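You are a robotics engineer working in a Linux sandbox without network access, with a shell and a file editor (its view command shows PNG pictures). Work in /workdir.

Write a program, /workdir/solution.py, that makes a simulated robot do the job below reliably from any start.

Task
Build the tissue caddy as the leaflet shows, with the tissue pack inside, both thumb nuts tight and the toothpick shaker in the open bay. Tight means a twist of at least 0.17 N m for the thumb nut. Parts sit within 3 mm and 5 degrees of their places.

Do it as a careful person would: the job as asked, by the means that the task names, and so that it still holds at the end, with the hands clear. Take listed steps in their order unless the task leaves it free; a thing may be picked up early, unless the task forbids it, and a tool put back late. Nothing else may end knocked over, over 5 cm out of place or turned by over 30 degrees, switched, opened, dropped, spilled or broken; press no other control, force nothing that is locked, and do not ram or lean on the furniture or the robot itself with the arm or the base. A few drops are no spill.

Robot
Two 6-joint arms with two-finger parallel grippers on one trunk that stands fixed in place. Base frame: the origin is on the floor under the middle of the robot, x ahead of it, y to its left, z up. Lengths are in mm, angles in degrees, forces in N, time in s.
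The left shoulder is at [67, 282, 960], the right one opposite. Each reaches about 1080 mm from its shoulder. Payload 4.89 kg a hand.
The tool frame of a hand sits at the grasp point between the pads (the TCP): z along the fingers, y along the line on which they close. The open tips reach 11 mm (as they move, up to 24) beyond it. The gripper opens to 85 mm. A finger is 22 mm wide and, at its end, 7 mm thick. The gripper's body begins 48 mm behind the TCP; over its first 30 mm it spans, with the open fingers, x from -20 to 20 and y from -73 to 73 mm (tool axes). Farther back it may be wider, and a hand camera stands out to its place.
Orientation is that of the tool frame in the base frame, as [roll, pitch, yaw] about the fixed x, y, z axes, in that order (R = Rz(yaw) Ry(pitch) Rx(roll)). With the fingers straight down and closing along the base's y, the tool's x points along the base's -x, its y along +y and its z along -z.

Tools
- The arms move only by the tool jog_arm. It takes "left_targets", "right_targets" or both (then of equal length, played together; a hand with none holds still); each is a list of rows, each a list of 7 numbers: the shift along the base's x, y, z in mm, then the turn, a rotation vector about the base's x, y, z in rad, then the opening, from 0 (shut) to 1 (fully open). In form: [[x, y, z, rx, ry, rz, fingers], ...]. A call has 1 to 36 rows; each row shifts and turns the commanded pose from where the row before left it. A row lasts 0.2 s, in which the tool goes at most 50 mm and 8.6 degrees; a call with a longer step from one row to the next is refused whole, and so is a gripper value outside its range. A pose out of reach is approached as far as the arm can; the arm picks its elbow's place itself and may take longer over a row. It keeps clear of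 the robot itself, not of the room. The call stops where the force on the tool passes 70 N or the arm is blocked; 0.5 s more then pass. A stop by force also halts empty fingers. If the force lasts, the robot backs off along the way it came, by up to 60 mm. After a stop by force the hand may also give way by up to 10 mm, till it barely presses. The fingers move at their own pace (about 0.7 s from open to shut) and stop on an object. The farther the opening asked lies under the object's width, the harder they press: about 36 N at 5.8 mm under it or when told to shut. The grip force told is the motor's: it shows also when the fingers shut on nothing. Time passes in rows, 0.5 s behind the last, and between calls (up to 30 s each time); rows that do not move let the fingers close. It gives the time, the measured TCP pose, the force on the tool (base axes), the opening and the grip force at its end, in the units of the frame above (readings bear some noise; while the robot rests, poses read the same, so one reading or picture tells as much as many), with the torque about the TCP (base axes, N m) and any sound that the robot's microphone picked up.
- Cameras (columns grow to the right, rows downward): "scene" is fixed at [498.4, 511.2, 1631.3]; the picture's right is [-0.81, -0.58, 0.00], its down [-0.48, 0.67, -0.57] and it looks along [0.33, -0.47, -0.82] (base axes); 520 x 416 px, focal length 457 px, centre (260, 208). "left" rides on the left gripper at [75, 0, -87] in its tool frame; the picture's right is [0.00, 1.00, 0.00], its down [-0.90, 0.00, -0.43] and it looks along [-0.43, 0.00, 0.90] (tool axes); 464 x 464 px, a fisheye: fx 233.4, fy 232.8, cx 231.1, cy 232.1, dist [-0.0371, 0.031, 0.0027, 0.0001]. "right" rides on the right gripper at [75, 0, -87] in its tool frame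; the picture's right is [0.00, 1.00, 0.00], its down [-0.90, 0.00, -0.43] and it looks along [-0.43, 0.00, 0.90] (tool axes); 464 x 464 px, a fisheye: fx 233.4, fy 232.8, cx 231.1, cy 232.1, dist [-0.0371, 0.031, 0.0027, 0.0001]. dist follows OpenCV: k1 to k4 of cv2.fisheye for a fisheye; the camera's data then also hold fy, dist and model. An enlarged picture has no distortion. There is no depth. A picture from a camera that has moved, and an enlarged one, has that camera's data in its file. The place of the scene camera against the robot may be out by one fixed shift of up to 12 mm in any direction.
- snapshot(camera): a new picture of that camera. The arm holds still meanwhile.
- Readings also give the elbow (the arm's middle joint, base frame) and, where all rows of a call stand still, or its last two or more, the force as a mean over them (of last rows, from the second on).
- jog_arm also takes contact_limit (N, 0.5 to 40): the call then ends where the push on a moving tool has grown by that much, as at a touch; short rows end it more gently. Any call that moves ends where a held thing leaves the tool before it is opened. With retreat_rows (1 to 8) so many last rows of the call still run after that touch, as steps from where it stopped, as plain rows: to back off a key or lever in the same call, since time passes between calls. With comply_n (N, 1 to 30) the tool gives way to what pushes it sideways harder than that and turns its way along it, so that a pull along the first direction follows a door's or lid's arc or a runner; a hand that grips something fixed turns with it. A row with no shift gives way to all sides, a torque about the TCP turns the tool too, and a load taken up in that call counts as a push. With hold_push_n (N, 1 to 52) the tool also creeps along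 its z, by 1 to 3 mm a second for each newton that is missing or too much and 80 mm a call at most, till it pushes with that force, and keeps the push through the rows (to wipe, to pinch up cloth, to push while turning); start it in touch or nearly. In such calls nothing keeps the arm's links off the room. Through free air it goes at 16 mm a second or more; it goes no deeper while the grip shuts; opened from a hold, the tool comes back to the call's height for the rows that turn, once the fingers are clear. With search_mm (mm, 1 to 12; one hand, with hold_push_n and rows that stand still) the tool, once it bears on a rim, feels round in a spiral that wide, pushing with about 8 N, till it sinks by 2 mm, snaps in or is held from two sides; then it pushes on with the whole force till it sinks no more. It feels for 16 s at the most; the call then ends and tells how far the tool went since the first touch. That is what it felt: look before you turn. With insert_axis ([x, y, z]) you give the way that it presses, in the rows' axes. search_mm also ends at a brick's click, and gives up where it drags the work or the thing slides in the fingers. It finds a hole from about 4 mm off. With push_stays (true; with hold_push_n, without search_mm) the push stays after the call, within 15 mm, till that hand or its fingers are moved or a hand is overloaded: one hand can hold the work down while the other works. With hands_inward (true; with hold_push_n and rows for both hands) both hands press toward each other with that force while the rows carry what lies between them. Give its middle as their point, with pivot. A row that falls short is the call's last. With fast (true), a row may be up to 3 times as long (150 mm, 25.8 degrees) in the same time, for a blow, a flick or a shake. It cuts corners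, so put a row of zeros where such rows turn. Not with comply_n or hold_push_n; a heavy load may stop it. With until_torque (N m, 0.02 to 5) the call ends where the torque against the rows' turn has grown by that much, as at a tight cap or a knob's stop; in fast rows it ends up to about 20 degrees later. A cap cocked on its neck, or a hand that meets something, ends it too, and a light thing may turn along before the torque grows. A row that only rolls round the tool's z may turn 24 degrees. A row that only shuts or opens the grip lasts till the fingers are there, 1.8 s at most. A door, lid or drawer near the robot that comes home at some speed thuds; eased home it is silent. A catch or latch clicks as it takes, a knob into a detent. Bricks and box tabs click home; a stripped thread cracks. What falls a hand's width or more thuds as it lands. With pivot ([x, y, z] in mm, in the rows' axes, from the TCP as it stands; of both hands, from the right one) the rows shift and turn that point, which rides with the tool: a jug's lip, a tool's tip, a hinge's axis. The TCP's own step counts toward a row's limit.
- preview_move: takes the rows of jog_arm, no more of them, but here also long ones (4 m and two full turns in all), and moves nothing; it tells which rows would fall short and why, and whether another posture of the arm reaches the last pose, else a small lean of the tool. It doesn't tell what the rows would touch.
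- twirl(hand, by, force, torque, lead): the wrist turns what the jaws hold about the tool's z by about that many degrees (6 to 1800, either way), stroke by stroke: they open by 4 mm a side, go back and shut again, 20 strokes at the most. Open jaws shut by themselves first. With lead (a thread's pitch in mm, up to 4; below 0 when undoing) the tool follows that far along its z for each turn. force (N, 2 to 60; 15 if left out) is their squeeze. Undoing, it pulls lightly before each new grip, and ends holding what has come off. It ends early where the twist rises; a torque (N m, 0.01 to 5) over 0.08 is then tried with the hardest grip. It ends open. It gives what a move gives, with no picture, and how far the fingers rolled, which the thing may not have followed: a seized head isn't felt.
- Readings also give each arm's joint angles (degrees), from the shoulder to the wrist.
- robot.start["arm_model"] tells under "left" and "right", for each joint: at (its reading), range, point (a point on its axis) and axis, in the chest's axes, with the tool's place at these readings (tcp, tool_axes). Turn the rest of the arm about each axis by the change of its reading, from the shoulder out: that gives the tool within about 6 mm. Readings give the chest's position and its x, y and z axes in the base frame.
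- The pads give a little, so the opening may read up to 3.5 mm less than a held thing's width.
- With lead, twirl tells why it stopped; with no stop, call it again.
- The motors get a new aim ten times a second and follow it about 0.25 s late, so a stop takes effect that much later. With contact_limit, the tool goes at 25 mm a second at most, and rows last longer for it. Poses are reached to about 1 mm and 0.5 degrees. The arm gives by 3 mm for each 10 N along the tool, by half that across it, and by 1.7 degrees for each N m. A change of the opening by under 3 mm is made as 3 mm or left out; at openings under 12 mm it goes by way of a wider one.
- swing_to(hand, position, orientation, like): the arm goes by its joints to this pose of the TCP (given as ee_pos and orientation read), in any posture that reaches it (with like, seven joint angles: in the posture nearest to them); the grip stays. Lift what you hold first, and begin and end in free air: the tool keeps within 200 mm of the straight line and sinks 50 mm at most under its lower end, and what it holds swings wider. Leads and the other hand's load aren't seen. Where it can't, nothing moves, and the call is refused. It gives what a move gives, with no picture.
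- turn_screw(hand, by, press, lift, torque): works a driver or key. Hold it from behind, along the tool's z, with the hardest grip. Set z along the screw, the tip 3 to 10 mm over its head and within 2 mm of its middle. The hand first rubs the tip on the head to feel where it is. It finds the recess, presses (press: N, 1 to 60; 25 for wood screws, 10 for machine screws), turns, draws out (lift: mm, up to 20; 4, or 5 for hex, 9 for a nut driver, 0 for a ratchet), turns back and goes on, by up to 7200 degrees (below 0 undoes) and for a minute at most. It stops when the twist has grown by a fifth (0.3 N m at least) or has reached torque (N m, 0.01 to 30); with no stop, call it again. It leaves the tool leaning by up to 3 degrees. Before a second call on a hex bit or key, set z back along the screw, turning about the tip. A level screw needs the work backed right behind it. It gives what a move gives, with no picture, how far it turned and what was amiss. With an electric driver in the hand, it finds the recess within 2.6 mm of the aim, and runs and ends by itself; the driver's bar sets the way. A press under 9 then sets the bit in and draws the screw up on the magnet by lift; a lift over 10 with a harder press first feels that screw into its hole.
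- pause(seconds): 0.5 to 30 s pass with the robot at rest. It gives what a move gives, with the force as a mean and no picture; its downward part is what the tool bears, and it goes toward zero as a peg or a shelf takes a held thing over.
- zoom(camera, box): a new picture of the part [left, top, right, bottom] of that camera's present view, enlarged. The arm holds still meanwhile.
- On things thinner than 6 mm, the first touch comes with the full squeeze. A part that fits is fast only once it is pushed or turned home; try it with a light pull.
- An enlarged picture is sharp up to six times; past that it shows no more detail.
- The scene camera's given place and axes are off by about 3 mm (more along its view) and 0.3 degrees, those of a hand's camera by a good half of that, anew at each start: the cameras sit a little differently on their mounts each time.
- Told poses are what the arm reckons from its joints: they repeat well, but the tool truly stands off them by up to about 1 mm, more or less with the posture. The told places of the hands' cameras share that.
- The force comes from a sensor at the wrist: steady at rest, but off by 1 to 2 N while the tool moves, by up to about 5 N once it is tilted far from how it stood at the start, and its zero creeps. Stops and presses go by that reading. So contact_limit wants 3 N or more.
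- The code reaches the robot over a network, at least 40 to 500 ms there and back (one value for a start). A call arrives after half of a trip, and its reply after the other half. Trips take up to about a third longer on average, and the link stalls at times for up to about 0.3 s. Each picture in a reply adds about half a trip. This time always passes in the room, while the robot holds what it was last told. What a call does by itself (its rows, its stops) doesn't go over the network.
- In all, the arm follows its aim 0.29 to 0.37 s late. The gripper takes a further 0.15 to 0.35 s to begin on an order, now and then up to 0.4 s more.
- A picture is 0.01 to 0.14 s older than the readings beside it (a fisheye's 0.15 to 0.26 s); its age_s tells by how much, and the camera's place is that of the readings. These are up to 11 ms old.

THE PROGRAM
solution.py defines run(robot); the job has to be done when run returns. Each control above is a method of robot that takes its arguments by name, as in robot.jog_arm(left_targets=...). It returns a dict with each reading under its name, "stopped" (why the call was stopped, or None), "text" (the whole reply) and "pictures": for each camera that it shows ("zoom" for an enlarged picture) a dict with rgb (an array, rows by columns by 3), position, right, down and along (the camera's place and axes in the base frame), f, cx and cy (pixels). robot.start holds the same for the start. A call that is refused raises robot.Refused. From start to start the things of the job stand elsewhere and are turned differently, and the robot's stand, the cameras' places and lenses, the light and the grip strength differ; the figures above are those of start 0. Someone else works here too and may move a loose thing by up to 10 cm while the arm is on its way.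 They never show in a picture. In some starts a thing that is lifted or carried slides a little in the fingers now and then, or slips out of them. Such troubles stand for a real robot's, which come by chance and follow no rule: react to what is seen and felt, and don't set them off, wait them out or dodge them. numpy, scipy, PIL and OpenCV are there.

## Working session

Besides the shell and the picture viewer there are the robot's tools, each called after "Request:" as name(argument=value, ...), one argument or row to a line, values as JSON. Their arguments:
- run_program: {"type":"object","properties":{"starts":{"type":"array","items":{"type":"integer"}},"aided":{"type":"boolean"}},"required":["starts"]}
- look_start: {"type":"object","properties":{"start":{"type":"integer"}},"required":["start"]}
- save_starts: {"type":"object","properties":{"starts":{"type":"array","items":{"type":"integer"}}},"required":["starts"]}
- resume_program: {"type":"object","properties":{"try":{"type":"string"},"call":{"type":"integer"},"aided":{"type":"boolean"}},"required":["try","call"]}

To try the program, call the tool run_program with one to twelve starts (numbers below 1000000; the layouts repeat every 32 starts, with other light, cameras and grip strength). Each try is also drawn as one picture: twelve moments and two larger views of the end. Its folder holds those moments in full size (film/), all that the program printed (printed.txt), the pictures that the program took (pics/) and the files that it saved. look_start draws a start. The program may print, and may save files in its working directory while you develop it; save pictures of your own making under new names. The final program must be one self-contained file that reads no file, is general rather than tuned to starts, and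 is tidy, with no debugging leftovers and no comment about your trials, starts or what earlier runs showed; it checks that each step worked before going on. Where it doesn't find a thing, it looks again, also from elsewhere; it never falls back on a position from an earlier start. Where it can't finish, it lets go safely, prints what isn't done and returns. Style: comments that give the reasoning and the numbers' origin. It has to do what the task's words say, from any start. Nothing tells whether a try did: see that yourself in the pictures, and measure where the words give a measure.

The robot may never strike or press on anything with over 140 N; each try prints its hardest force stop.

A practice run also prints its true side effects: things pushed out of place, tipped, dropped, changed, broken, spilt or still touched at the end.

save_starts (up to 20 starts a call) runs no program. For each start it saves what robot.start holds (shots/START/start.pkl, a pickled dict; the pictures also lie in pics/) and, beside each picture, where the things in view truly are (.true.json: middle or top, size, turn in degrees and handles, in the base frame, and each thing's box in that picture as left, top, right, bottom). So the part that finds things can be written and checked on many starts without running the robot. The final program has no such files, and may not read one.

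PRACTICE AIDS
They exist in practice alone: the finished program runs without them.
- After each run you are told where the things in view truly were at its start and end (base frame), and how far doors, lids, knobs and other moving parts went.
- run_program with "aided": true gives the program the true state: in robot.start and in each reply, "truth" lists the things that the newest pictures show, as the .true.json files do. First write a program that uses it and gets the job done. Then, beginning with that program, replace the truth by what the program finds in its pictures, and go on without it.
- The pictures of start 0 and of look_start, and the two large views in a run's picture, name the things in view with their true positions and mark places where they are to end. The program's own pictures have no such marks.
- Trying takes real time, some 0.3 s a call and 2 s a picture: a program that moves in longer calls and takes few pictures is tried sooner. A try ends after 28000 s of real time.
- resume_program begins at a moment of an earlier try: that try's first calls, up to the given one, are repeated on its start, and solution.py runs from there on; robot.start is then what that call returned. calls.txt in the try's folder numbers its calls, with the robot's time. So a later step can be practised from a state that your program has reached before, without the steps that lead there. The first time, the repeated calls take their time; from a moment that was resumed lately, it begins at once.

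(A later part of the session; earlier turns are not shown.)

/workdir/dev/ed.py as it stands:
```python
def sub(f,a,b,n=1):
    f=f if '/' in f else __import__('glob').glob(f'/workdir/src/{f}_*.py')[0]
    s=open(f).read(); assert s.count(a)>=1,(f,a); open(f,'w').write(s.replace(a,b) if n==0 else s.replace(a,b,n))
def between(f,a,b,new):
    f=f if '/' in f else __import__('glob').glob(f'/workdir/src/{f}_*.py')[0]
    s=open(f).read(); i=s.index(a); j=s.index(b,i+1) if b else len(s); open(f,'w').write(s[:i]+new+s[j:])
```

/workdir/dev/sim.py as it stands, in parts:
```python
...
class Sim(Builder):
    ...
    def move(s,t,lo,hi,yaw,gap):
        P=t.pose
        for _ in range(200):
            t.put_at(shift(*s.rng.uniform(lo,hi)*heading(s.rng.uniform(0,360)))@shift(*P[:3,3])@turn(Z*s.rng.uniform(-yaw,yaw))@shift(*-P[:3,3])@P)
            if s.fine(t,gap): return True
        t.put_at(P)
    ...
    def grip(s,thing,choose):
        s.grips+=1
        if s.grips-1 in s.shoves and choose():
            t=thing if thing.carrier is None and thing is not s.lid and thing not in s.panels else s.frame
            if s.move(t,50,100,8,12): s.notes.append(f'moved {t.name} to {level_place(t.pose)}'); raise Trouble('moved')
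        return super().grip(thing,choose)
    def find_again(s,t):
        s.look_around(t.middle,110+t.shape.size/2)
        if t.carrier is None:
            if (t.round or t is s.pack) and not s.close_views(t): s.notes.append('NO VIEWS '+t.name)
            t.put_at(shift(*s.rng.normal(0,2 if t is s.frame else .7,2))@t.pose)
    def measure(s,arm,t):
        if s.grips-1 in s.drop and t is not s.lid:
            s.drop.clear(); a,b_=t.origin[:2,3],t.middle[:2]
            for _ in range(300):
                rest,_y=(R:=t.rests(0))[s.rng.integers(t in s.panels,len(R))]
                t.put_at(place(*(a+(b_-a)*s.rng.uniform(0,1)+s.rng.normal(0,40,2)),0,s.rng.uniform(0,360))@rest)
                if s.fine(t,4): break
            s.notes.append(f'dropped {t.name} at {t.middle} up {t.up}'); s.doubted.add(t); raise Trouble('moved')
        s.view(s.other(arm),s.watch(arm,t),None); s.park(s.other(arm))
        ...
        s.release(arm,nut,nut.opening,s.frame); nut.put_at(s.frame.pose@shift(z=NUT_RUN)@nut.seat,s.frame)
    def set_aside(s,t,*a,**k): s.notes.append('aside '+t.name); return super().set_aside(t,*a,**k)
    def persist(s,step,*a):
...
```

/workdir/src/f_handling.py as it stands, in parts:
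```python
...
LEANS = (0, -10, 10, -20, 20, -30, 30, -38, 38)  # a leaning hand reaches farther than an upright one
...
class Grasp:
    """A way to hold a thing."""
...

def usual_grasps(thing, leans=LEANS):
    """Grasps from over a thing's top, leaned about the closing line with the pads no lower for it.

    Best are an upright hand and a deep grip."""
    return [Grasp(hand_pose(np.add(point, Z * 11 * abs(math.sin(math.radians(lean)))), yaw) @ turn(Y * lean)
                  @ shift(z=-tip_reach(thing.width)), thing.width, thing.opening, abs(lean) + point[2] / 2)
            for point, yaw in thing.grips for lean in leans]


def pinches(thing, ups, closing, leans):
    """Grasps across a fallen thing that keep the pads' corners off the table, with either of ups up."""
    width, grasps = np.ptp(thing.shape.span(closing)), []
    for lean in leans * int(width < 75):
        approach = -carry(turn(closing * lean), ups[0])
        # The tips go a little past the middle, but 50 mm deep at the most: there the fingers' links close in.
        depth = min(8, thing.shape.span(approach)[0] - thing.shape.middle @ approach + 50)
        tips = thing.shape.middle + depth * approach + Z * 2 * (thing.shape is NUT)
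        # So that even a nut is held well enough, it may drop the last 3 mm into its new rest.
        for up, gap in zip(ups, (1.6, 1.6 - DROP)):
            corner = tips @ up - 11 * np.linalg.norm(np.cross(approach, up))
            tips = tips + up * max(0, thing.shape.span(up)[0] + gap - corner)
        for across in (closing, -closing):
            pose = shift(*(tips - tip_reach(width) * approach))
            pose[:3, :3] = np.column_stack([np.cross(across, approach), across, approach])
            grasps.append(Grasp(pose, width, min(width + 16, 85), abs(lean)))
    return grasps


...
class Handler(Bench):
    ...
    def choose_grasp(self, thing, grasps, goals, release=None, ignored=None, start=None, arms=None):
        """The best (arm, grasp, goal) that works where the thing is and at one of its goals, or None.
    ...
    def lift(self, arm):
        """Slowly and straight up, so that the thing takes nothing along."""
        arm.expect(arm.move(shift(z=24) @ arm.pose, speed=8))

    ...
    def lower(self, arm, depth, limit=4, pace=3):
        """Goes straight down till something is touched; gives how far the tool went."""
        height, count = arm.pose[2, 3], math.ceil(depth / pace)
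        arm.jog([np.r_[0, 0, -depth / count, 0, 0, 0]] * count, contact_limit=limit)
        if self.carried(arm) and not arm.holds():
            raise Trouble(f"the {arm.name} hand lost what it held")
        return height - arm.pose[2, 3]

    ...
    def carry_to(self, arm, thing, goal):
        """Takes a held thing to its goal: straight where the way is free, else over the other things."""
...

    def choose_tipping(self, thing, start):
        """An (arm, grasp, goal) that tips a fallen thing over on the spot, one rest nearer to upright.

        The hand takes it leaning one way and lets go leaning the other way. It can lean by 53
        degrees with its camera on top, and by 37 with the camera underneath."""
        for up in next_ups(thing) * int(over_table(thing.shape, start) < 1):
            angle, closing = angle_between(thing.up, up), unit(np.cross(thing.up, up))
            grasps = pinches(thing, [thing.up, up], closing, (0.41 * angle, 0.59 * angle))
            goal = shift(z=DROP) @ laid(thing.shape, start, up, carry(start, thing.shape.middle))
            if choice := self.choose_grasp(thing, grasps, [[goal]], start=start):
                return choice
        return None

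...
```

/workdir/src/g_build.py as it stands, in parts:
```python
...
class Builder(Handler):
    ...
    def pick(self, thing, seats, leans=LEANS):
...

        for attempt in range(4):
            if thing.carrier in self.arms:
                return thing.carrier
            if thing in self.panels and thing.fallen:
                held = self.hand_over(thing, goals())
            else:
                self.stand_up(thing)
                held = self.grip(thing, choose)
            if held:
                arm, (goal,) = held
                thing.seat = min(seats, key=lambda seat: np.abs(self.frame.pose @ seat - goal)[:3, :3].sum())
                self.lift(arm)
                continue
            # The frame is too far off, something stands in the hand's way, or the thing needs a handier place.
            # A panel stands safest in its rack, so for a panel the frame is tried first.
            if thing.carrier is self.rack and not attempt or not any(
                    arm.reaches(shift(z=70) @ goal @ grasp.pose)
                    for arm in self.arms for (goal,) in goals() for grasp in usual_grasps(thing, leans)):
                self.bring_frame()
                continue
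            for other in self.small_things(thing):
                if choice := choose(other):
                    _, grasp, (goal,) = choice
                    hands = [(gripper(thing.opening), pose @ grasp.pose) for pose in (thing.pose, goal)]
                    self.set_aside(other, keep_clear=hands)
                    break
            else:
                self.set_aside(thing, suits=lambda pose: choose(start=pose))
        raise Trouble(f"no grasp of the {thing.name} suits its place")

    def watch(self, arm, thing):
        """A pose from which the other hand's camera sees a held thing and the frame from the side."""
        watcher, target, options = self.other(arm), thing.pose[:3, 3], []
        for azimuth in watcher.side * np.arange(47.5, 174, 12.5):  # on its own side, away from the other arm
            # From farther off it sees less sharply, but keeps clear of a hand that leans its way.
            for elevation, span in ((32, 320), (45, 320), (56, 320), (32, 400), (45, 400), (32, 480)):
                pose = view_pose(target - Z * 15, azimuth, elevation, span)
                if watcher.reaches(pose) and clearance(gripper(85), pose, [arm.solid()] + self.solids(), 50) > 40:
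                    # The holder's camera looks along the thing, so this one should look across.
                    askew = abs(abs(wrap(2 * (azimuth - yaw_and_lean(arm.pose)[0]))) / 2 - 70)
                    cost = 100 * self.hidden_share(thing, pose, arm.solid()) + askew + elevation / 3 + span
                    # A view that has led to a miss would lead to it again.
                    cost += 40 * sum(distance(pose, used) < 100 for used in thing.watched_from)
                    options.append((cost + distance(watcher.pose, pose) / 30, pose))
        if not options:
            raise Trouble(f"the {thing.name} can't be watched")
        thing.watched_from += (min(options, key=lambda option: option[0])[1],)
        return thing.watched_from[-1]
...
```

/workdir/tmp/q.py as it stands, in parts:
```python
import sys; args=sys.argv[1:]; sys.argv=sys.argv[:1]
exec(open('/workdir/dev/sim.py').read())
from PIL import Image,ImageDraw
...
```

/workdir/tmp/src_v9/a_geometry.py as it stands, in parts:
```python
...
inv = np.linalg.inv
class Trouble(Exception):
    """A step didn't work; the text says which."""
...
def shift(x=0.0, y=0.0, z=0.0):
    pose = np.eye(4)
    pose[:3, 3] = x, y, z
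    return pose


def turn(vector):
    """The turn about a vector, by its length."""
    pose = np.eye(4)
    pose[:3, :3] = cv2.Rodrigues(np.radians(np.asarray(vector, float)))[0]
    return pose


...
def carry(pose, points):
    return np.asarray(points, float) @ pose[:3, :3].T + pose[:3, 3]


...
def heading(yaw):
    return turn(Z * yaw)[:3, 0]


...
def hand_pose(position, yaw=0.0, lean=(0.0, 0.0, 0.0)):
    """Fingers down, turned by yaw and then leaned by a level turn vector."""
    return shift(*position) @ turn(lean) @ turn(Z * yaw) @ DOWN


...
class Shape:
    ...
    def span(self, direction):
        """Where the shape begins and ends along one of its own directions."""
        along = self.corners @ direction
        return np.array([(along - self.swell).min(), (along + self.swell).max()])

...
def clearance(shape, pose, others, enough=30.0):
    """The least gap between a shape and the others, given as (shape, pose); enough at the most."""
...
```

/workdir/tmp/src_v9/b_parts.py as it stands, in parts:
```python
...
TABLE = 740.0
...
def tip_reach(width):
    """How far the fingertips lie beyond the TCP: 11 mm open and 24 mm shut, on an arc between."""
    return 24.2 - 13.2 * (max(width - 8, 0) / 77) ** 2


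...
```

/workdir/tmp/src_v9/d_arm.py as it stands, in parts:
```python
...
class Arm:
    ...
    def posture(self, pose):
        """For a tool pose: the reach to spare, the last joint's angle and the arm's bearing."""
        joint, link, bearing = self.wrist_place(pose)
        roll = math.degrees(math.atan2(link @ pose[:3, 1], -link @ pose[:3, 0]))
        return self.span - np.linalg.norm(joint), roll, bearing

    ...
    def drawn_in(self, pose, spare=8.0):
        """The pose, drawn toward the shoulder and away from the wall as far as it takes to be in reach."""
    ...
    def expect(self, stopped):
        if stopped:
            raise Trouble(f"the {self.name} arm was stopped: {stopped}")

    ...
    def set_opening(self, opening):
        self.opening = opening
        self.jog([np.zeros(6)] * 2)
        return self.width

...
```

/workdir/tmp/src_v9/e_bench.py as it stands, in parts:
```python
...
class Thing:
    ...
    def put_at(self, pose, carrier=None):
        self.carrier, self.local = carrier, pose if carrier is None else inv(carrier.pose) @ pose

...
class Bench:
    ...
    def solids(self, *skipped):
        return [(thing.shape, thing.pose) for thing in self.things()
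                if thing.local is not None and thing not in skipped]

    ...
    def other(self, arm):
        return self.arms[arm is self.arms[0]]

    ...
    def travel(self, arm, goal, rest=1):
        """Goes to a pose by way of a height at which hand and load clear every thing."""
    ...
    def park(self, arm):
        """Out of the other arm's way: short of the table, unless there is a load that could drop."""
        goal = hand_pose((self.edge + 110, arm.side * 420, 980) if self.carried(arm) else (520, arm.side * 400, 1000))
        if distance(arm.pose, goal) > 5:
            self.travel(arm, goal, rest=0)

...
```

View /workdir/tmp/a.png

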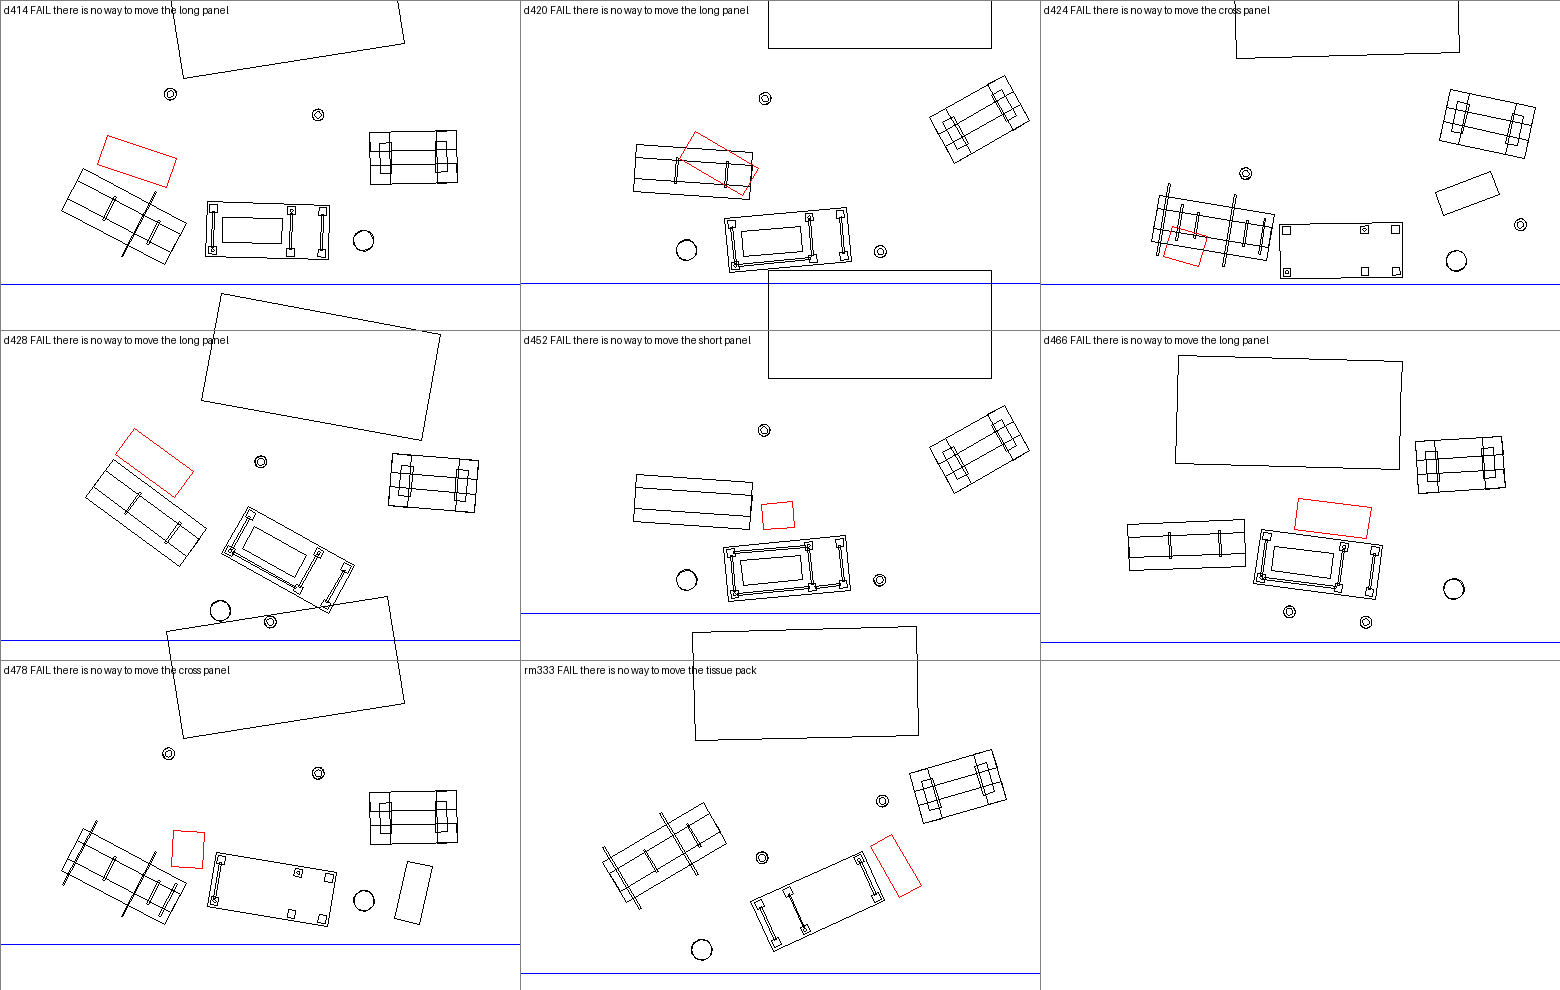

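```bash
cd /workdir && cat dev/z_flat.py; cat tmp/out_r1.txt | tail -n +3 | cut -c1-200; cat > tmp/e.py <<'EOF'
import sys; sys.path.insert(0,'/workdir/dev')
from ed import *
between('f','''        held = self.grip(thing, choose)
        if not held:
            raise Trouble(f"there is no way to move''','''    def choose_tipping''','''        held = self.grip(thing, choose)
        if not held:
            return self.drag(thing)
        arm, (goal,) = held
        self.lift(arm)
        self.carry_to(arm, thing, goal)

    def ways_out(self, thing):
        """Straight ways along the table that bring a thing into the open, the best first."""
        others, ways = self.solids(thing), []
        gap = clearance(thing.shape, thing.pose, others)
        for azimuth in range(0, 360, 15):
            way = []
            for length in range(10, 160, 10):
                way.append(shift(*length * heading(azimuth)) @ thing.pose)
                room, middle = clearance(thing.shape, way[-1], others, 60), carry(way[-1], thing.shape.middle)
                if room < min(gap - 1, 5) or middle[0] < self.edge + thing.shape.size / 2:
                    break
                reach = max(arm.posture(hand_pose(middle))[0] for arm in self.arms)
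                ways += [(room + min(reach, 30) / 2 - length / 10, way[:])] * int(room > gap + 5)
        return [way for _, way in sorted(ways, key=lambda pair: -pair[0])]

    def drag(self, thing):
        """Slides a flat thing that no finger fits beside, with the shut fingertips pressed on its top."""
        top = np.r_[thing.middle[:2], TABLE + np.ptp(thing.shape.span(thing.up))]
        grasps = [Grasp(inv(thing.pose) @ leaning(top, yaw, lean, 0), 0, 0, abs(lean))
                  for yaw in range(0, 360, 30) for lean in LEANS[:5]]
        ways = [] if thing.round or top[2] > TABLE + 58 else self.ways_out(thing)[:12]  # a tall one would topple
        choice = next(filter(None, (self.choose_grasp(thing, grasps, [way]) for way in ways)), None)
        if not choice:
            raise Trouble(f"there is no way to move the {thing.name}")
        arm, grasp, way = choice
        self.doubted.add(thing)
        self.park(self.other(arm))
        self.travel(arm, shift(z=100) @ thing.pose @ grasp.pose)
        arm.set_opening(0)
        arm.expect(arm.move(shift(z=15) @ thing.pose @ grasp.pose, speed=20))
        self.lower(arm, 20)
        arm.expect(arm.move(way[-1] @ inv(thing.pose) @ arm.pose, speed=5, hold_push_n=4))
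        arm.expect(arm.move(arm.drawn_in(shift(z=70) @ arm.pose), speed=15))
        thing.put_at(way[-1])
        self.find_again(thing)

''')
between('f','def usual_grasps','def pinches','''def leaning(point, yaw, lean, width):
    """A hand with its fingertips at a point, leaned about the closing line with the pads no lower for it."""
    raised = np.add(point, Z * 11 * abs(math.sin(math.radians(lean))))
    return hand_pose(raised, yaw) @ turn(Y * lean) @ shift(z=-tip_reach(width))


def usual_grasps(thing, leans=LEANS):
    """Grasps from over a thing's top; best are an upright hand and a deep grip."""
    return [Grasp(leaning(point, yaw, lean, thing.width), thing.width, thing.opening, abs(lean) + point[2] / 2)
            for point, yaw in thing.grips for lean in leans]


''')
EOF
cp -r src tmp/src_v10; python3 tmp/e.py; sed -i "s/if s.fine(t,4): break/if s.fine(t,4): break\n            else: t.put_at(laid(t.shape,t.pose,t.up,s.free_spots(t)[0]))/" dev/sim.py; sed -i "s/    def set_aside(s,t/    def drag(s,t): s.notes.append('drag '+t.name); return super().drag(t)\n    def set_aside(s,t/" dev/sim.py; python3 dev/sim.py d "(414,428,452,466,478)" | cut -c1-300;  python3 dev/sim.py rm "(333,)" | cut -c1-300
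```

```text
def run(robot):
    builder = Builder(robot)
    rng=np.random.default_rng(int(robot.start['left_ee_pos'][0]*10))
    done=set()
    for name, step, *arguments in builder.steps():
        if step==builder.fit_nut or step==builder.fit and arguments[0] not in builder.panels: continue
        if step==builder.fit:
            p=arguments[0]
            if p.name in done: continue
            done.add(p.name)
            try:
                arm=builder.pick(p,arguments[1])
                spots=builder.free_spots(p)
                spot=spots[rng.integers(min(len(spots),60))]
                yaw=yaw_and_lean(arm.pose)[0]
                builder.travel(arm,arm.drawn_in(hand_pose(spot+Z*110,yaw,heading(yaw)*20)))
                arm.set_opening(40); arm.link.call('pause',seconds=1); print('INJECTED drop',p.name,spot)
                builder.recover(False)
            except Trouble as t: print('setup failed',t)
        try:
            builder.persist(step, *arguments)
        except Trouble as trouble:
            print(f"Not done: {name} and all that follows it in the leaflet, because {trouble}.")
    builder.finish()
d 414 30 FAIL the long panel can't be handed over 6s 118 | aside shaker; dropped long panel at [878.6 235.9 742.5] up [0. 1. 0.]; aside long panel; drag long panel; aside long panel; drag long panel; aside long panel; drag long panel; TROUBLE the long panel can't be handed over
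d 428 12 ok 24s 236 | aside thumb nut; dropped long panel at [933.2 203.4 742.5] up [0. 1. 0.]; aside long panel; drag long panel; aside thumb nut
d 452 4 ok 18s 240 | aside shaker; dropped short panel at [832.8   4.4 742.5] up [0. 1. 0.]; aside short panel; drag short panel; aside thumb nut
d 466 18 ok 11s 205 | dropped long panel at [827.9 -64.4 742.5] up [0. 1. 0.]; aside long panel; drag long panel
d 478 30 FAIL the cross panel can't be handed over 6s 77 | aside shaker; dropped cross panel at [823.9 137.4 742.5] up [0. 1. 0.]; aside cross panel; drag cross panel; aside cross panel; drag cross panel; aside cross panel; drag cross panel; TROUBLE the cross panel can't be handed over
rm 333 13 ok 10s 190 | moved frame to [727.2 -74.1 114.4]; aside tissue pack; drag tissue pack
```

```bash
cd /workdir && cmp solution.py tmp/final_045.py && echo same; ls src dev tmp | head -150; ps aux | grep -c sim.py; cat tmp/out_r1.txt | tail -20; wc -l src/*.py
```

```text
same
dev:
dbg.py
e1.py
e2.py
e3.py
e4.py
e5.py
ed.py
endstat.py
geo1.py
lab.py
lint.py
many.sh
meas.py
miss.py
nd.py
off.py
packstat.py
pics.py
plan.py
rep.py
resid.py
sim.py
slips.py
sum.sh
surv.py
t1.py
trace.py
v.py
xlib.py
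z_drift.py
z_drop.py
z_flat.py
z_mix.py
z_pack.py
z_scan.py
z_tip.py

src:
a_geometry.py
b_parts.py
c_vision.py
d_arm.py
e_bench.py
f_handling.py
g_build.py
z_run.py

tmp:
R.npy
a.png
b.png
cases.pkl
e.py
fin.py
final_045.py
grip.py
lay.py
layouts.pkl
out_m1.txt
out_r1.txt
p2.py
p3.py
q.py
resume.txt
rk.py
rows.pkl
s0.txt
s1.txt
sheet.py
sim_d1_0.txt
sim_d1_1.txt
sim_m1.txt
sim_r1.txt
src_v1
src_v10
src_v2
src_v3
src_v4
src_v5
src_v6
src_v7
src_v8
src_v9
sv.pkl
sv.py
sv2.py
sv3.py
t.py
w.py
z.py
2
191 ok of 192
rm 333 13 FAIL there is no way to move the tissue pack 2s 55 | moved frame to [727.2 -74.1 114.4]; aside tissue pack; TROUBLE there is no way to move the tissue pack
   223 src/a_geometry.py
    77 src/b_parts.py
   343 src/c_vision.py
   206 src/d_arm.py
   375 src/e_bench.py
   484 src/f_handling.py
   300 src/g_build.py
    10 src/z_run.py
  2018 total
```

```bash
cd /workdir && cat src/f_handling.py
```

```text
# --------------------------------------------------------------------------------------------
# Picking things up, setting them down and sliding the frame
# --------------------------------------------------------------------------------------------

LEANS = (0, -10, 10, -20, 20, -30, 30, -38, 38)  # a leaning hand reaches farther than an upright one
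DROP = 3.0  # a thing that is tipped over is let go this high over its new rest


@dataclasses.dataclass(eq=False)
class Grasp:
    """A way to hold a thing."""

    pose: np.ndarray  # the tool's, on the thing
    width: float  # between the pads
    opening: float  # of the jaws that come for it
    cost: float


def leaning(point, yaw, lean, width):
    """A hand with its fingertips at a point, leaned about the closing line with the pads no lower for it."""
    raised = np.add(point, Z * 11 * abs(math.sin(math.radians(lean))))
    return hand_pose(raised, yaw) @ turn(Y * lean) @ shift(z=-tip_reach(width))


def usual_grasps(thing, leans=LEANS):
    """Grasps from over a thing's top; best are an upright hand and a deep grip."""
    return [Grasp(leaning(point, yaw, lean, thing.width), thing.width, thing.opening, abs(lean) + point[2] / 2)
            for point, yaw in thing.grips for lean in leans]


def pinches(thing, ups, closing, leans):
    """Grasps across a fallen thing that keep the pads' corners off the table, with either of ups up."""
    width, grasps = np.ptp(thing.shape.span(closing)), []
    for lean in leans * int(width < 75):
        approach = -carry(turn(closing * lean), ups[0])
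        # The tips go a little past the middle, but 50 mm deep at the most: there the fingers' links close in.
        depth = min(8, thing.shape.span(approach)[0] - thing.shape.middle @ approach + 50)
        tips = thing.shape.middle + depth * approach + Z * 2 * (thing.shape is NUT)
        # So that even a nut is held well enough, it may drop the last 3 mm into its new rest.
        for up, gap in zip(ups, (1.6, 1.6 - DROP)):
            corner = tips @ up - 11 * np.linalg.norm(np.cross(approach, up))
            tips = tips + up * max(0, thing.shape.span(up)[0] + gap - corner)
        for across in (closing, -closing):
            pose = shift(*(tips - tip_reach(width) * approach))
            pose[:3, :3] = np.column_stack([np.cross(across, approach), across, approach])
            grasps.append(Grasp(pose, width, min(width + 16, 85), abs(lean)))
    return grasps


def level_directions(thing):
    """The directions that are level in a fallen thing's rest, and square to its sides."""
    if thing.round:
        return [heading(yaw) for yaw in range(0, 360, 30)] if thing.up[2] == -1 else [unit(np.cross(thing.up, Z))]
    return [axis for axis in (X, Y, Z) if not axis @ thing.up]


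def carrying_grasps(thing):
    """Grasps to move a thing just as it lies."""
    if thing.fallen:
        grasps = [grasp for closing in level_directions(thing)
                  for grasp in pinches(thing, [thing.up], closing, LEANS)]
    else:
        grasps = usual_grasps(thing)
    # With the pads a little to one side, the hand also gets at a nut that lies against something.
    return grasps + [Grasp(grasp.pose @ shift(x=side), grasp.width, grasp.opening, grasp.cost + 40)
                     for grasp in grasps for side in (-5, 5) if thing.shape is NUT]


def next_ups(thing):
    """The ways up that lead a fallen thing toward upright, each by a quarter turn at the most."""
    if thing.up[2] > -0.9 and np.ptp(thing.shape.span(unit(np.cross(thing.up, Z)))) < 75:
        return [Z]
    return level_directions(thing) if thing.round else [X, -X]


def passing_grasps(panel):
    """Grasps by the edges of a flat panel that leave the middle of its top edge to the other hand."""
    ways = [(X, Z * -17)] + [(Z, X * x) for x in (52, -52) if abs(x) < panel.shape.span(X)[1]]
    return [dataclasses.replace(grasp, pose=shift(*aside) @ grasp.pose) for closing, aside in ways
            for grasp in pinches(panel, [panel.up], closing, (0,)) if grasp.pose[:3, 0] @ aside > 0]


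def squared(thing, arm):
    """A gripped thing's pose once the pads have turned its sides flat against them."""
    closing, pivot = arm.pose[:3, 1], carry(arm.pose, Z * 14)
    side = closing @ thing.pose[:3, :3] * [1, 1, 0] if thing.round else arm.grasp.pose[:3, 1]
    side = thing.pose[:3, :3] @ side
    return shift(*pivot) @ aligning(side, closing) @ shift(*-pivot) @ thing.pose


def laid_at(thing, spot):
    """Poses for a thing on a spot: turned much as it is now, or any way if it has fallen."""
    yaws = range(0, 360, 30) if thing.fallen and thing.up[2] > -1 else (0, -30, 30)
    return [laid(thing.shape, turn(Z * yaw) @ thing.pose, thing.up, spot) for yaw in yaws]


def footprint(points):
    """Points round the outline of a thing's shadow on the table, 12 mm apart at the most."""
    ring = cv2.approxPolyDP(cv2.convexHull(np.float32(points[:, :2])), 1.0, True)[:, 0]
    return np.concatenate([np.linspace(a, b, math.ceil(np.linalg.norm(b - a) / 12), endpoint=False)
                           for a, b in zip(ring, np.roll(ring, 1, 0))])


def cheapest_ways(tolls, home):
    """The cost from one cell of a grid to each other, and a function that gives the cells on the way."""
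    cells, links = np.arange(tolls.size).reshape(tolls.shape), []
    for step in np.ndindex(3, 3, 3):
        here = cells[1:-1, 1:-1, 1:-1].ravel()
        there = np.roll(cells, np.subtract(step, 1), (0, 1, 2))[1:-1, 1:-1, 1:-1].ravel()
        free = np.isfinite(tolls.flat[there]) & (here != there)
        links.append((tolls.flat[there[free]] * math.dist(step, (1, 1, 1)), here[free], there[free]))
    prices, heres, theres = map(np.concatenate, zip(*links))
    costs, before = dijkstra(csr_matrix((prices, (heres, theres)), (tolls.size,) * 2), indices=home,
                             return_predecessors=True)

    def way_to(cell):
        return [cell] if cell == home else way_to(before[cell]) + [cell]

    return costs.reshape(tolls.shape), way_to


class Handler(Bench):
    """Moves things about."""

    def room_for_hand(self, pose, opening, *skipped):
        """The hand's gap to the things; below 0 also where it comes within 1.5 mm of the table."""
        hand = gripper(opening)
        if over_table(hand, pose) < 1.5 or over_table(hand, pose @ shift(z=-15)) < 10:
            return -1.0
        return clearance(hand, pose, self.solids(*skipped))

    def choose_grasp(self, thing, grasps, goals, release=None, ignored=None, start=None, arms=None):
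        """The best (arm, grasp, goal) that works where the thing is and at one of its goals, or None.

        A goal is a list of the poses that the thing passes through."""
        start, options = thing.pose if start is None else start, []
        for arm in arms or self.arms:
            for grasp in grasps:
                here = start @ grasp.pose
                if not (arm.reaches(here, 12) and arm.reaches(shift(z=70) @ here)):
                    continue
                for goal in goals:
                    poses = [pose @ grasp.pose for pose in goal]
                    if arm.reaches(poses[-1]) and all(arm.reaches(shift(z=70) @ pose) for pose in poses):
                        rolls = [arm.posture(pose)[1] for pose in [here] + poses]
                        if np.abs(np.diff(rolls[1:])).max(initial=0) < 90:
                            # An easy wrist and the nearer arm are better.
                            cost = grasp.cost + np.abs(rolls).max() / 15 - arm.side * here[1, 3] / 25
                            options.append((cost, arm, grasp, goal))
        best, least = None, np.inf
        for cost, arm, grasp, goal in sorted(options, key=lambda option: option[0]):
            if cost >= least:
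                break
            stages = [(start, grasp.opening), (goal[-1], release or grasp.opening)]
            stages += [(pose, grasp.width) for pose in goal[:-1:2]]
            room, contents = 30, self.carried(thing)
            if thing is self.frame:
                own = [(thing.shape, np.eye(4))] + [(part.shape, part.local) for part in contents]
                room = 4 + clearance(gripper(grasp.opening), grasp.pose, own)
            for pose, opening in stages:
                if room > 1:
                    room = min(room, self.room_for_hand(pose @ grasp.pose, opening, thing, ignored, *contents))
            cost += 3 * max(0, 10 - room)
            if room > 1 and cost < least:
                best, least = (arm, grasp, goal), cost
        return best

    def grip(self, thing, choose):
        """Closes a hand on a thing where choose() says; gives (arm, goal), or None without a grasp."""
        for attempt in range(4):
            choice = choose()
            if not choice:
                return None
            arm, grasp, goal = choice
            self.doubted.add(thing)
            self.park(self.other(arm))
            before, arm.grasp, arm.opening = thing.pose, grasp, grasp.opening
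            self.travel(arm, before @ grasp.pose @ shift(z=-100))
            if not self.look_at(thing, arm) and self.hidden_share(thing, arm.pose) < 0.6:
                self.doubted.add(thing.carrier)
                raise Trouble(f"the {thing.name} isn't where it was")
            if distance(before, thing.pose) > 10 or angle_between(before[:3, 0], thing.pose[:3, 0]) > 6:
                continue
            pose = thing.pose @ grasp.pose
            arm.expect(arm.move(pose @ shift(z=-45), rest=1))
            if not arm.move(pose, speed=5, contact_limit=5):
                arm.set_opening(grasp.width - 7)  # which gives the full squeeze
                # The jaws have centred it, and somebody may have moved it as they came.
                face = NUT_FACE if thing in self.nuts else None
                if arm.holds() and (thing.fallen or self.look_at(thing, arm, face, ON_LEVEL) or attempt > 1):
                    if distance(thing.pose @ grasp.pose, arm.pose) < 6:
                        thing.origin, thing.seat = thing.pose, None
                        thing.put_at(thing.pose if thing is self.frame else squared(thing, arm), arm)
                        return arm, goal
            arm.set_opening(grasp.opening)
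            arm.move(arm.pose @ shift(z=-100))
        raise Trouble(f"the {thing.name} can't be gripped")

    def lift(self, arm):
        """Slowly and straight up, so that the thing takes nothing along."""
        arm.expect(arm.move(shift(z=24) @ arm.pose, speed=8))

    def release(self, arm, thing, opening, carrier=None):
        thing.put_at(thing.pose, carrier)
        arm.set_opening(opening)
        arm.expect(arm.move(shift(z=30) @ arm.pose, speed=15))

    def lower(self, arm, depth, limit=4, pace=3):
        """Goes straight down till something is touched; gives how far the tool went."""
        height, count = arm.pose[2, 3], math.ceil(depth / pace)
        arm.jog([np.r_[0, 0, -depth / count, 0, 0, 0]] * count, contact_limit=limit)
        if self.carried(arm) and not arm.holds():
            raise Trouble(f"the {arm.name} hand lost what it held")
        return height - arm.pose[2, 3]

    def free_spots(self, thing, keep_clear=()):
        """Places on the table where a thing has room around it and both hands can't miss it."""
        solids = self.solids(thing) + list(keep_clear)
        others = np.concatenate([carry(pose, shape.skin)[:, :2] for shape, pose in solids])
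        radius, spots = np.linalg.norm((thing.points() - thing.middle)[:, :2], axis=1).max(), []
        across = np.clip(self.ends + [radius + 60, -radius - 25], -480, 480)  # a hand can't lean toward the wall
        for spot in table_grid((self.edge + radius + 25, 860), across, TABLE, 20).reshape(-1, 3):
            room = np.linalg.norm(others - spot[:2], axis=1).min() - radius
            inside = any(shape.gap(pose, spot + Z * 14) < 0 for shape, pose in solids)
            if room > 25 and not inside and max(arm.posture(hand_pose(spot + Z * 100))[0] for arm in self.arms) > 40:
                spots.append((np.linalg.norm(spot[:2] - thing.pose[:2, 3]) + 8 * max(0, 60 - room), spot))
        return [spot for _, spot in sorted(spots, key=lambda pair: pair[0])]

    def set_down(self, arm, thing, goal):
        """Lowers a held thing that is near its goal onto the table, and sees where it has come to rest."""
        arm.expect(arm.move(shift(z=SLIDE + 4) @ goal @ inv(thing.local), speed=20))
        self.lower(arm, SLIDE + 7)
        self.release(arm, thing, arm.grasp.opening)
        thing.put_at(goal)
        arm.expect(arm.move(arm.drawn_in(arm.pose @ shift(z=-60))))
        self.find_again(thing)

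    def carry_to(self, arm, thing, goal):
        """Takes a held thing to its goal: straight where the way is free, else over the other things."""
        self.park(self.other(arm))
        end = shift(z=SLIDE + 4) @ goal @ inv(thing.local)
        if not all(clearance(thing.shape, pose @ thing.local, self.solids(thing)) > 12
                   and self.room_for_hand(pose, arm.width, thing) > 12 for pose in arm.between(arm.pose, end, 15, 8)):
            self.travel(arm, end)
        self.set_down(arm, thing, goal)

    def put_away(self, arm, thing):
        """Frees a hand: what it holds goes to the nearest free place that it can get to."""
        for spot in self.free_spots(thing):
            for goal in laid_at(thing, spot):
                pose = shift(z=DROP) @ goal @ inv(thing.local)
                if (arm.reaches(pose) and arm.reaches(shift(z=70) @ pose)
                        and self.room_for_hand(pose, arm.grasp.opening, thing) > 5):
                    return self.carry_to(arm, thing, goal)
        raise Trouble(f"there is no place to put the {thing.name} down")

    def small_things(self, *skipped):
        """The loose things that can be lifted out of the way."""
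        return [thing for thing in (*self.nuts, self.shaker, self.pack)
                if thing.carrier is None and thing not in skipped]

    def open_grasps(self, thing, *ignored):
        """The grasps to move a thing by for which a hand has both reach and room."""
        poses = {grasp: thing.pose @ grasp.pose for grasp in carrying_grasps(thing)}
        return [grasp for grasp, pose in poses.items()
                if any(arm.reaches(pose, 12) and arm.reaches(shift(z=70) @ pose) for arm in self.arms)
                and self.room_for_hand(pose, grasp.opening, thing, *ignored) > 1]

    def set_aside(self, thing, keep_clear=(), suits=lambda pose: True, waiting=()):
        """Moves a thing to a free, handy place on the table, after what is in the hand's way."""
        def choose():
            grasps = self.open_grasps(thing)
            choices = (self.choose_grasp(thing, grasps, [[goal] for goal in laid_at(thing, spot) if suits(goal)])
                       for spot in self.free_spots(thing, keep_clear)[::3] if grasps)
            return next(filter(None, choices), None)

        for other in [] if self.open_grasps(thing) else self.small_things(thing, *waiting):
            if grasps := self.open_grasps(thing, other):
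                hands = [(gripper(grasp.opening), thing.pose @ grasp.pose) for grasp in grasps]
                self.set_aside(other, [*keep_clear, *hands], waiting=(thing, *waiting))
                break
        held = self.grip(thing, choose)
        if not held:
            return self.drag(thing)
        arm, (goal,) = held
        self.lift(arm)
        self.carry_to(arm, thing, goal)

    def ways_out(self, thing):
        """Straight ways along the table that bring a thing into the open, the best first."""
        others, ways = self.solids(thing), []
        gap = clearance(thing.shape, thing.pose, others)
        for azimuth in range(0, 360, 15):
            way = []
            for length in range(10, 160, 10):
                way.append(shift(*length * heading(azimuth)) @ thing.pose)
                room, middle = clearance(thing.shape, way[-1], others, 60), carry(way[-1], thing.shape.middle)
                if room < min(gap - 1, 5) or middle[0] < self.edge + thing.shape.size / 2:
                    break
                reach = max(arm.posture(hand_pose(middle))[0] for arm in self.arms)
                ways += [(room + min(reach, 30) / 2 - length / 10, way[:])] * int(room > gap + 5)
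        return [way for _, way in sorted(ways, key=lambda pair: -pair[0])]

    def drag(self, thing):
        """Slides a flat thing that no finger fits beside, with the shut fingertips pressed on its top."""
        top = np.r_[thing.middle[:2], TABLE + np.ptp(thing.shape.span(thing.up))]
        grasps = [Grasp(inv(thing.pose) @ leaning(top, yaw, lean, 0), 0, 0, abs(lean))
                  for yaw in range(0, 360, 30) for lean in LEANS[:5]]
        ways = [] if thing.round or top[2] > TABLE + 58 else self.ways_out(thing)[:12]  # a tall one would topple
        choice = next(filter(None, (self.choose_grasp(thing, grasps, [way]) for way in ways)), None)
        if not choice:
            raise Trouble(f"there is no way to move the {thing.name}")
        arm, grasp, way = choice
        self.doubted.add(thing)
        self.park(self.other(arm))
        self.travel(arm, shift(z=100) @ thing.pose @ grasp.pose)
        arm.set_opening(0)
        arm.expect(arm.move(shift(z=15) @ thing.pose @ grasp.pose, speed=20))
        self.lower(arm, 20)
        arm.expect(arm.move(way[-1] @ inv(thing.pose) @ arm.pose, speed=5, hold_push_n=4))
        arm.expect(arm.move(arm.drawn_in(shift(z=70) @ arm.pose), speed=15))
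        thing.put_at(way[-1])
        self.find_again(thing)

    def choose_tipping(self, thing, start):
        """An (arm, grasp, goal) that tips a fallen thing over on the spot, one rest nearer to upright.

        The hand takes it leaning one way and lets go leaning the other way. It can lean by 53
        degrees with its camera on top, and by 37 with the camera underneath."""
        for up in next_ups(thing) * int(over_table(thing.shape, start) < 1):
            angle, closing = angle_between(thing.up, up), unit(np.cross(thing.up, up))
            grasps = pinches(thing, [thing.up, up], closing, (0.41 * angle, 0.59 * angle))
            goal = shift(z=DROP) @ laid(thing.shape, start, up, carry(start, thing.shape.middle))
            if choice := self.choose_grasp(thing, grasps, [[goal]], start=start):
                return choice
        return None

    def stand_up(self, thing):
        """Tips a fallen thing till it is upright, first moving it if it has no room for that."""
        for _ in range(6):
            if not thing.fallen:
                return
            if held := self.grip(thing, lambda: self.choose_tipping(thing, thing.pose)):
                arm, (goal,) = held
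                self.lift(arm)
                self.set_down(arm, thing, shift(z=-DROP) @ goal)
            else:
                self.set_aside(thing, suits=lambda pose: self.choose_tipping(thing, pose))
        raise Trouble(f"the {thing.name} can't be set upright")

    def plan_passing(self, panel, goals):
        """Ways to hand a flat panel over: (giver, its grasp, the panel's pose, the taker's choice).

        The hands meet over a free place, each leaning by 45 degrees toward the other."""
        plans, spots = [], sorted(self.free_spots(panel), key=lambda spot: abs(spot[1]))[:40:4]
        for giver in self.arms:
            top, face = unit(Z - Y * giver.side), unit(Z + Y * giver.side) * panel.up[1]
            turned = np.eye(4)
            turned[:3, :3] = np.column_stack([np.cross(face, top), face, top])
            for pinch in passing_grasps(panel):
                hand = [(gripper(pinch.opening), pinch.pose)]
                grasps = [grasp for grasp in usual_grasps(panel) if clearance(gripper(30), grasp.pose, hand) > 5]
                for meeting in (shift(*spot + Z * 200) @ turned for spot in spots):
                    if giver.reaches(meeting @ pinch.pose, 30) and (choice := self.choose_grasp(
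                            panel, grasps, goals, panel.release, start=meeting, arms=[self.other(giver)])):
                        plans.append((giver, pinch, meeting, choice))
                        break
        return plans

    def hand_over(self, panel, goals):
        """Gets a flat panel into a grasp that suits one of its goals; gives (arm, goal) like grip.

        One hand can take it by its edges only, which is too weak a hold to turn it upright."""
        def choose(start):
            choices = (self.choose_grasp(panel, [pinch], [[meeting]], start=start, arms=[giver])
                       for giver, pinch, meeting, _ in plans)
            return next(filter(None, choices), None)

        for _ in range(3):
            plans = self.plan_passing(panel, goals)
            if held := self.grip(panel, lambda: choose(panel.pose)):
                break
            self.set_aside(panel, suits=choose)
        else:
            raise Trouble(f"the {panel.name} can't be handed over")
        giver, (meeting,) = held
        taker, taker.grasp, goal = next(plan[3] for plan in plans if plan[2] is meeting)
        self.lift(giver)
        self.travel(giver, meeting @ inv(panel.local))
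        pose, taker.opening = panel.pose @ taker.grasp.pose, 30
        self.travel(taker, pose @ shift(z=-70))
        if not taker.move(pose, speed=5, contact_limit=5):
            taker.set_opening(0)
            if taker.holds():
                panel.put_at(taker.pose @ inv(taker.grasp.pose), taker)
        holder, empty = panel.carrier, self.other(panel.carrier)
        empty.set_opening(empty.grasp.opening)
        empty.expect(empty.move(empty.pose @ shift(z=-90), speed=15))
        self.park(empty)
        self.travel(holder, hand_pose(holder.pose[:3, 3], yaw_and_lean(holder.pose)[0]))
        if holder is giver:
            raise Trouble(f"the {panel.name} wasn't taken over")
        return taker, goal

    def awkwardness(self, places, spare=16):
        """How far a hand must lean to work on a frame at these (x, y, yaw); inf beyond 20 degrees.

        The arm on the rack's side must reach the panels' seats, and the other one the rest."""
        first, worst = self.nearer_arm(self.rack.middle), 0
        seats = [(first, seat, True) for seats in PANEL_SEATS.values() for seat in seats]
        seats += [(self.other(first), seat, True) for seat in (PACK_SEAT, SHAKER_SEAT)]
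        seats += [(self.other(first), shift(*at), False) for at in STUDS]
        turns = np.exp(1j * np.radians(places[..., 2]))
        for arm, seat, may_lean in seats:
            out = places[..., 0] + 1j * places[..., 1] + turns * complex(*seat[:2, 3]) - complex(*arm.base[:2])
            lack = np.abs(out) + spare - arm.upright_reach(TABLE + 170)  # a hand hovers that high
            gain = arm.hand * np.abs((out / np.abs(out) / turns / complex(*seat[:2, 0])).real) * may_lean
            worst = np.maximum(worst, np.degrees(lack / (gain + 1e-6)))
        return np.where(worst <= 20, worst, np.inf)

    def plan_slide(self):
        """The easiest way for the frame to a place where it can be worked on.

        Gives its poses on the way and the loose things that stand in that way."""
        start, loose = self.frame.pose, self.small_things()[::-1]
        steps = np.stack(np.meshgrid(np.arange(-40, 6), np.arange(-22, 23), np.arange(-12, 13), indexing="ij"), -1)
        places = steps * (10, 10, 8) + level_place(start)
        home = np.flatnonzero(~steps.any(-1))[0]
        middles, turns = places[..., 0] + 1j * places[..., 1], np.exp(1j * np.radians(places[..., 2]))
        overhang = self.edge + 119 * np.abs(turns.real) + 54 * np.abs(turns.imag) - middles.real
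        tolls, cramped, gaps = np.where(overhang > 20, np.inf, 1.0), 0, {}
        for thing in self.things():
            if self.frame not in (thing, thing.carrier) and thing.local is not None:
                gap = np.full(middles.shape, np.inf)
                for point in footprint(thing.points()):
                    local = (complex(*point) - middles) / turns
                    gap = np.minimum(gap, np.hypot(np.maximum(np.abs(local.real) - 119, 0),
                                                   np.maximum(np.abs(local.imag) - 54, 0)))
                # 14 mm covers the errors of the survey and the frame's give in the jaws.
                gaps[thing] = gap - min(14, max(gap.flat[home] - 1, 0.1))
                tolls += np.where(gaps[thing] < 0, 2.5 if thing in loose else np.inf, np.maximum(0, 2 - gap / 15))
                cramped += np.where(gaps[thing] < 0, 3, np.maximum(0, 40 - gap) / 8)
        costs, way_to = cheapest_ways(tolls, home)
        costs += cramped + np.abs(steps[..., 2]) / 2 + 12 * np.sqrt(self.awkwardness(places))
        costs += np.where(overhang > -5, np.inf, np.maximum(0, overhang + 20) / 4)
        if np.isinf(costs.min()):
            raise Trouble("there is no way to bring the frame within reach")
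        way = way_to(costs.argmin())
        poses = [place(x, y, TABLE, yaw) for x, y, yaw in places.reshape(-1, 3)[way]]
        return poses, [thing for thing in loose if thing in gaps and gaps[thing].flat[way].min() < 0]

    def bring_frame(self):
        """Slides the frame to where the hands reach all its seats from above.

        It is held by a post, or by a panel once those are in. Lifted so, it would swing down in
        the pads, so it stays on the table."""
        def choose():
            poses, blocking = self.plan_slide()
            grasps = usual_grasps(self.frame) + [
                dataclasses.replace(grasp, pose=panel.local @ grasp.pose)
                for panel in self.panels if panel.carrier is self.frame for grasp in usual_grasps(panel)]
            for count in range(len(poses), 3 * (len(poses) > 3), -3):  # a part of the way is a gain, too
                if choice := not blocking and self.choose_grasp(self.frame, grasps, [poses[:count]]):
                    return choice
            return None

        enough = 0
        for _ in range(10):
            if self.awkwardness(level_place(self.frame.pose), 11) <= enough:  # a slide ends within 5 mm of its aim
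                return
            poses, blocking = self.plan_slide()
            enough = self.awkwardness(level_place(poses[-1])) + 3
            if blocking:
                self.set_aside(blocking[0], [(FRAME, pose) for pose in poses])
            elif len(poses) < 2:
                return
            elif held := self.grip(self.frame, choose):
                arm, way = held
                arm.glide([pose @ inv(self.frame.local) for pose in way[1:]])
                self.release(arm, self.frame, arm.grasp.opening)
                self.find_again(self.frame)
        raise Trouble("the frame can't be brought within reach")
```

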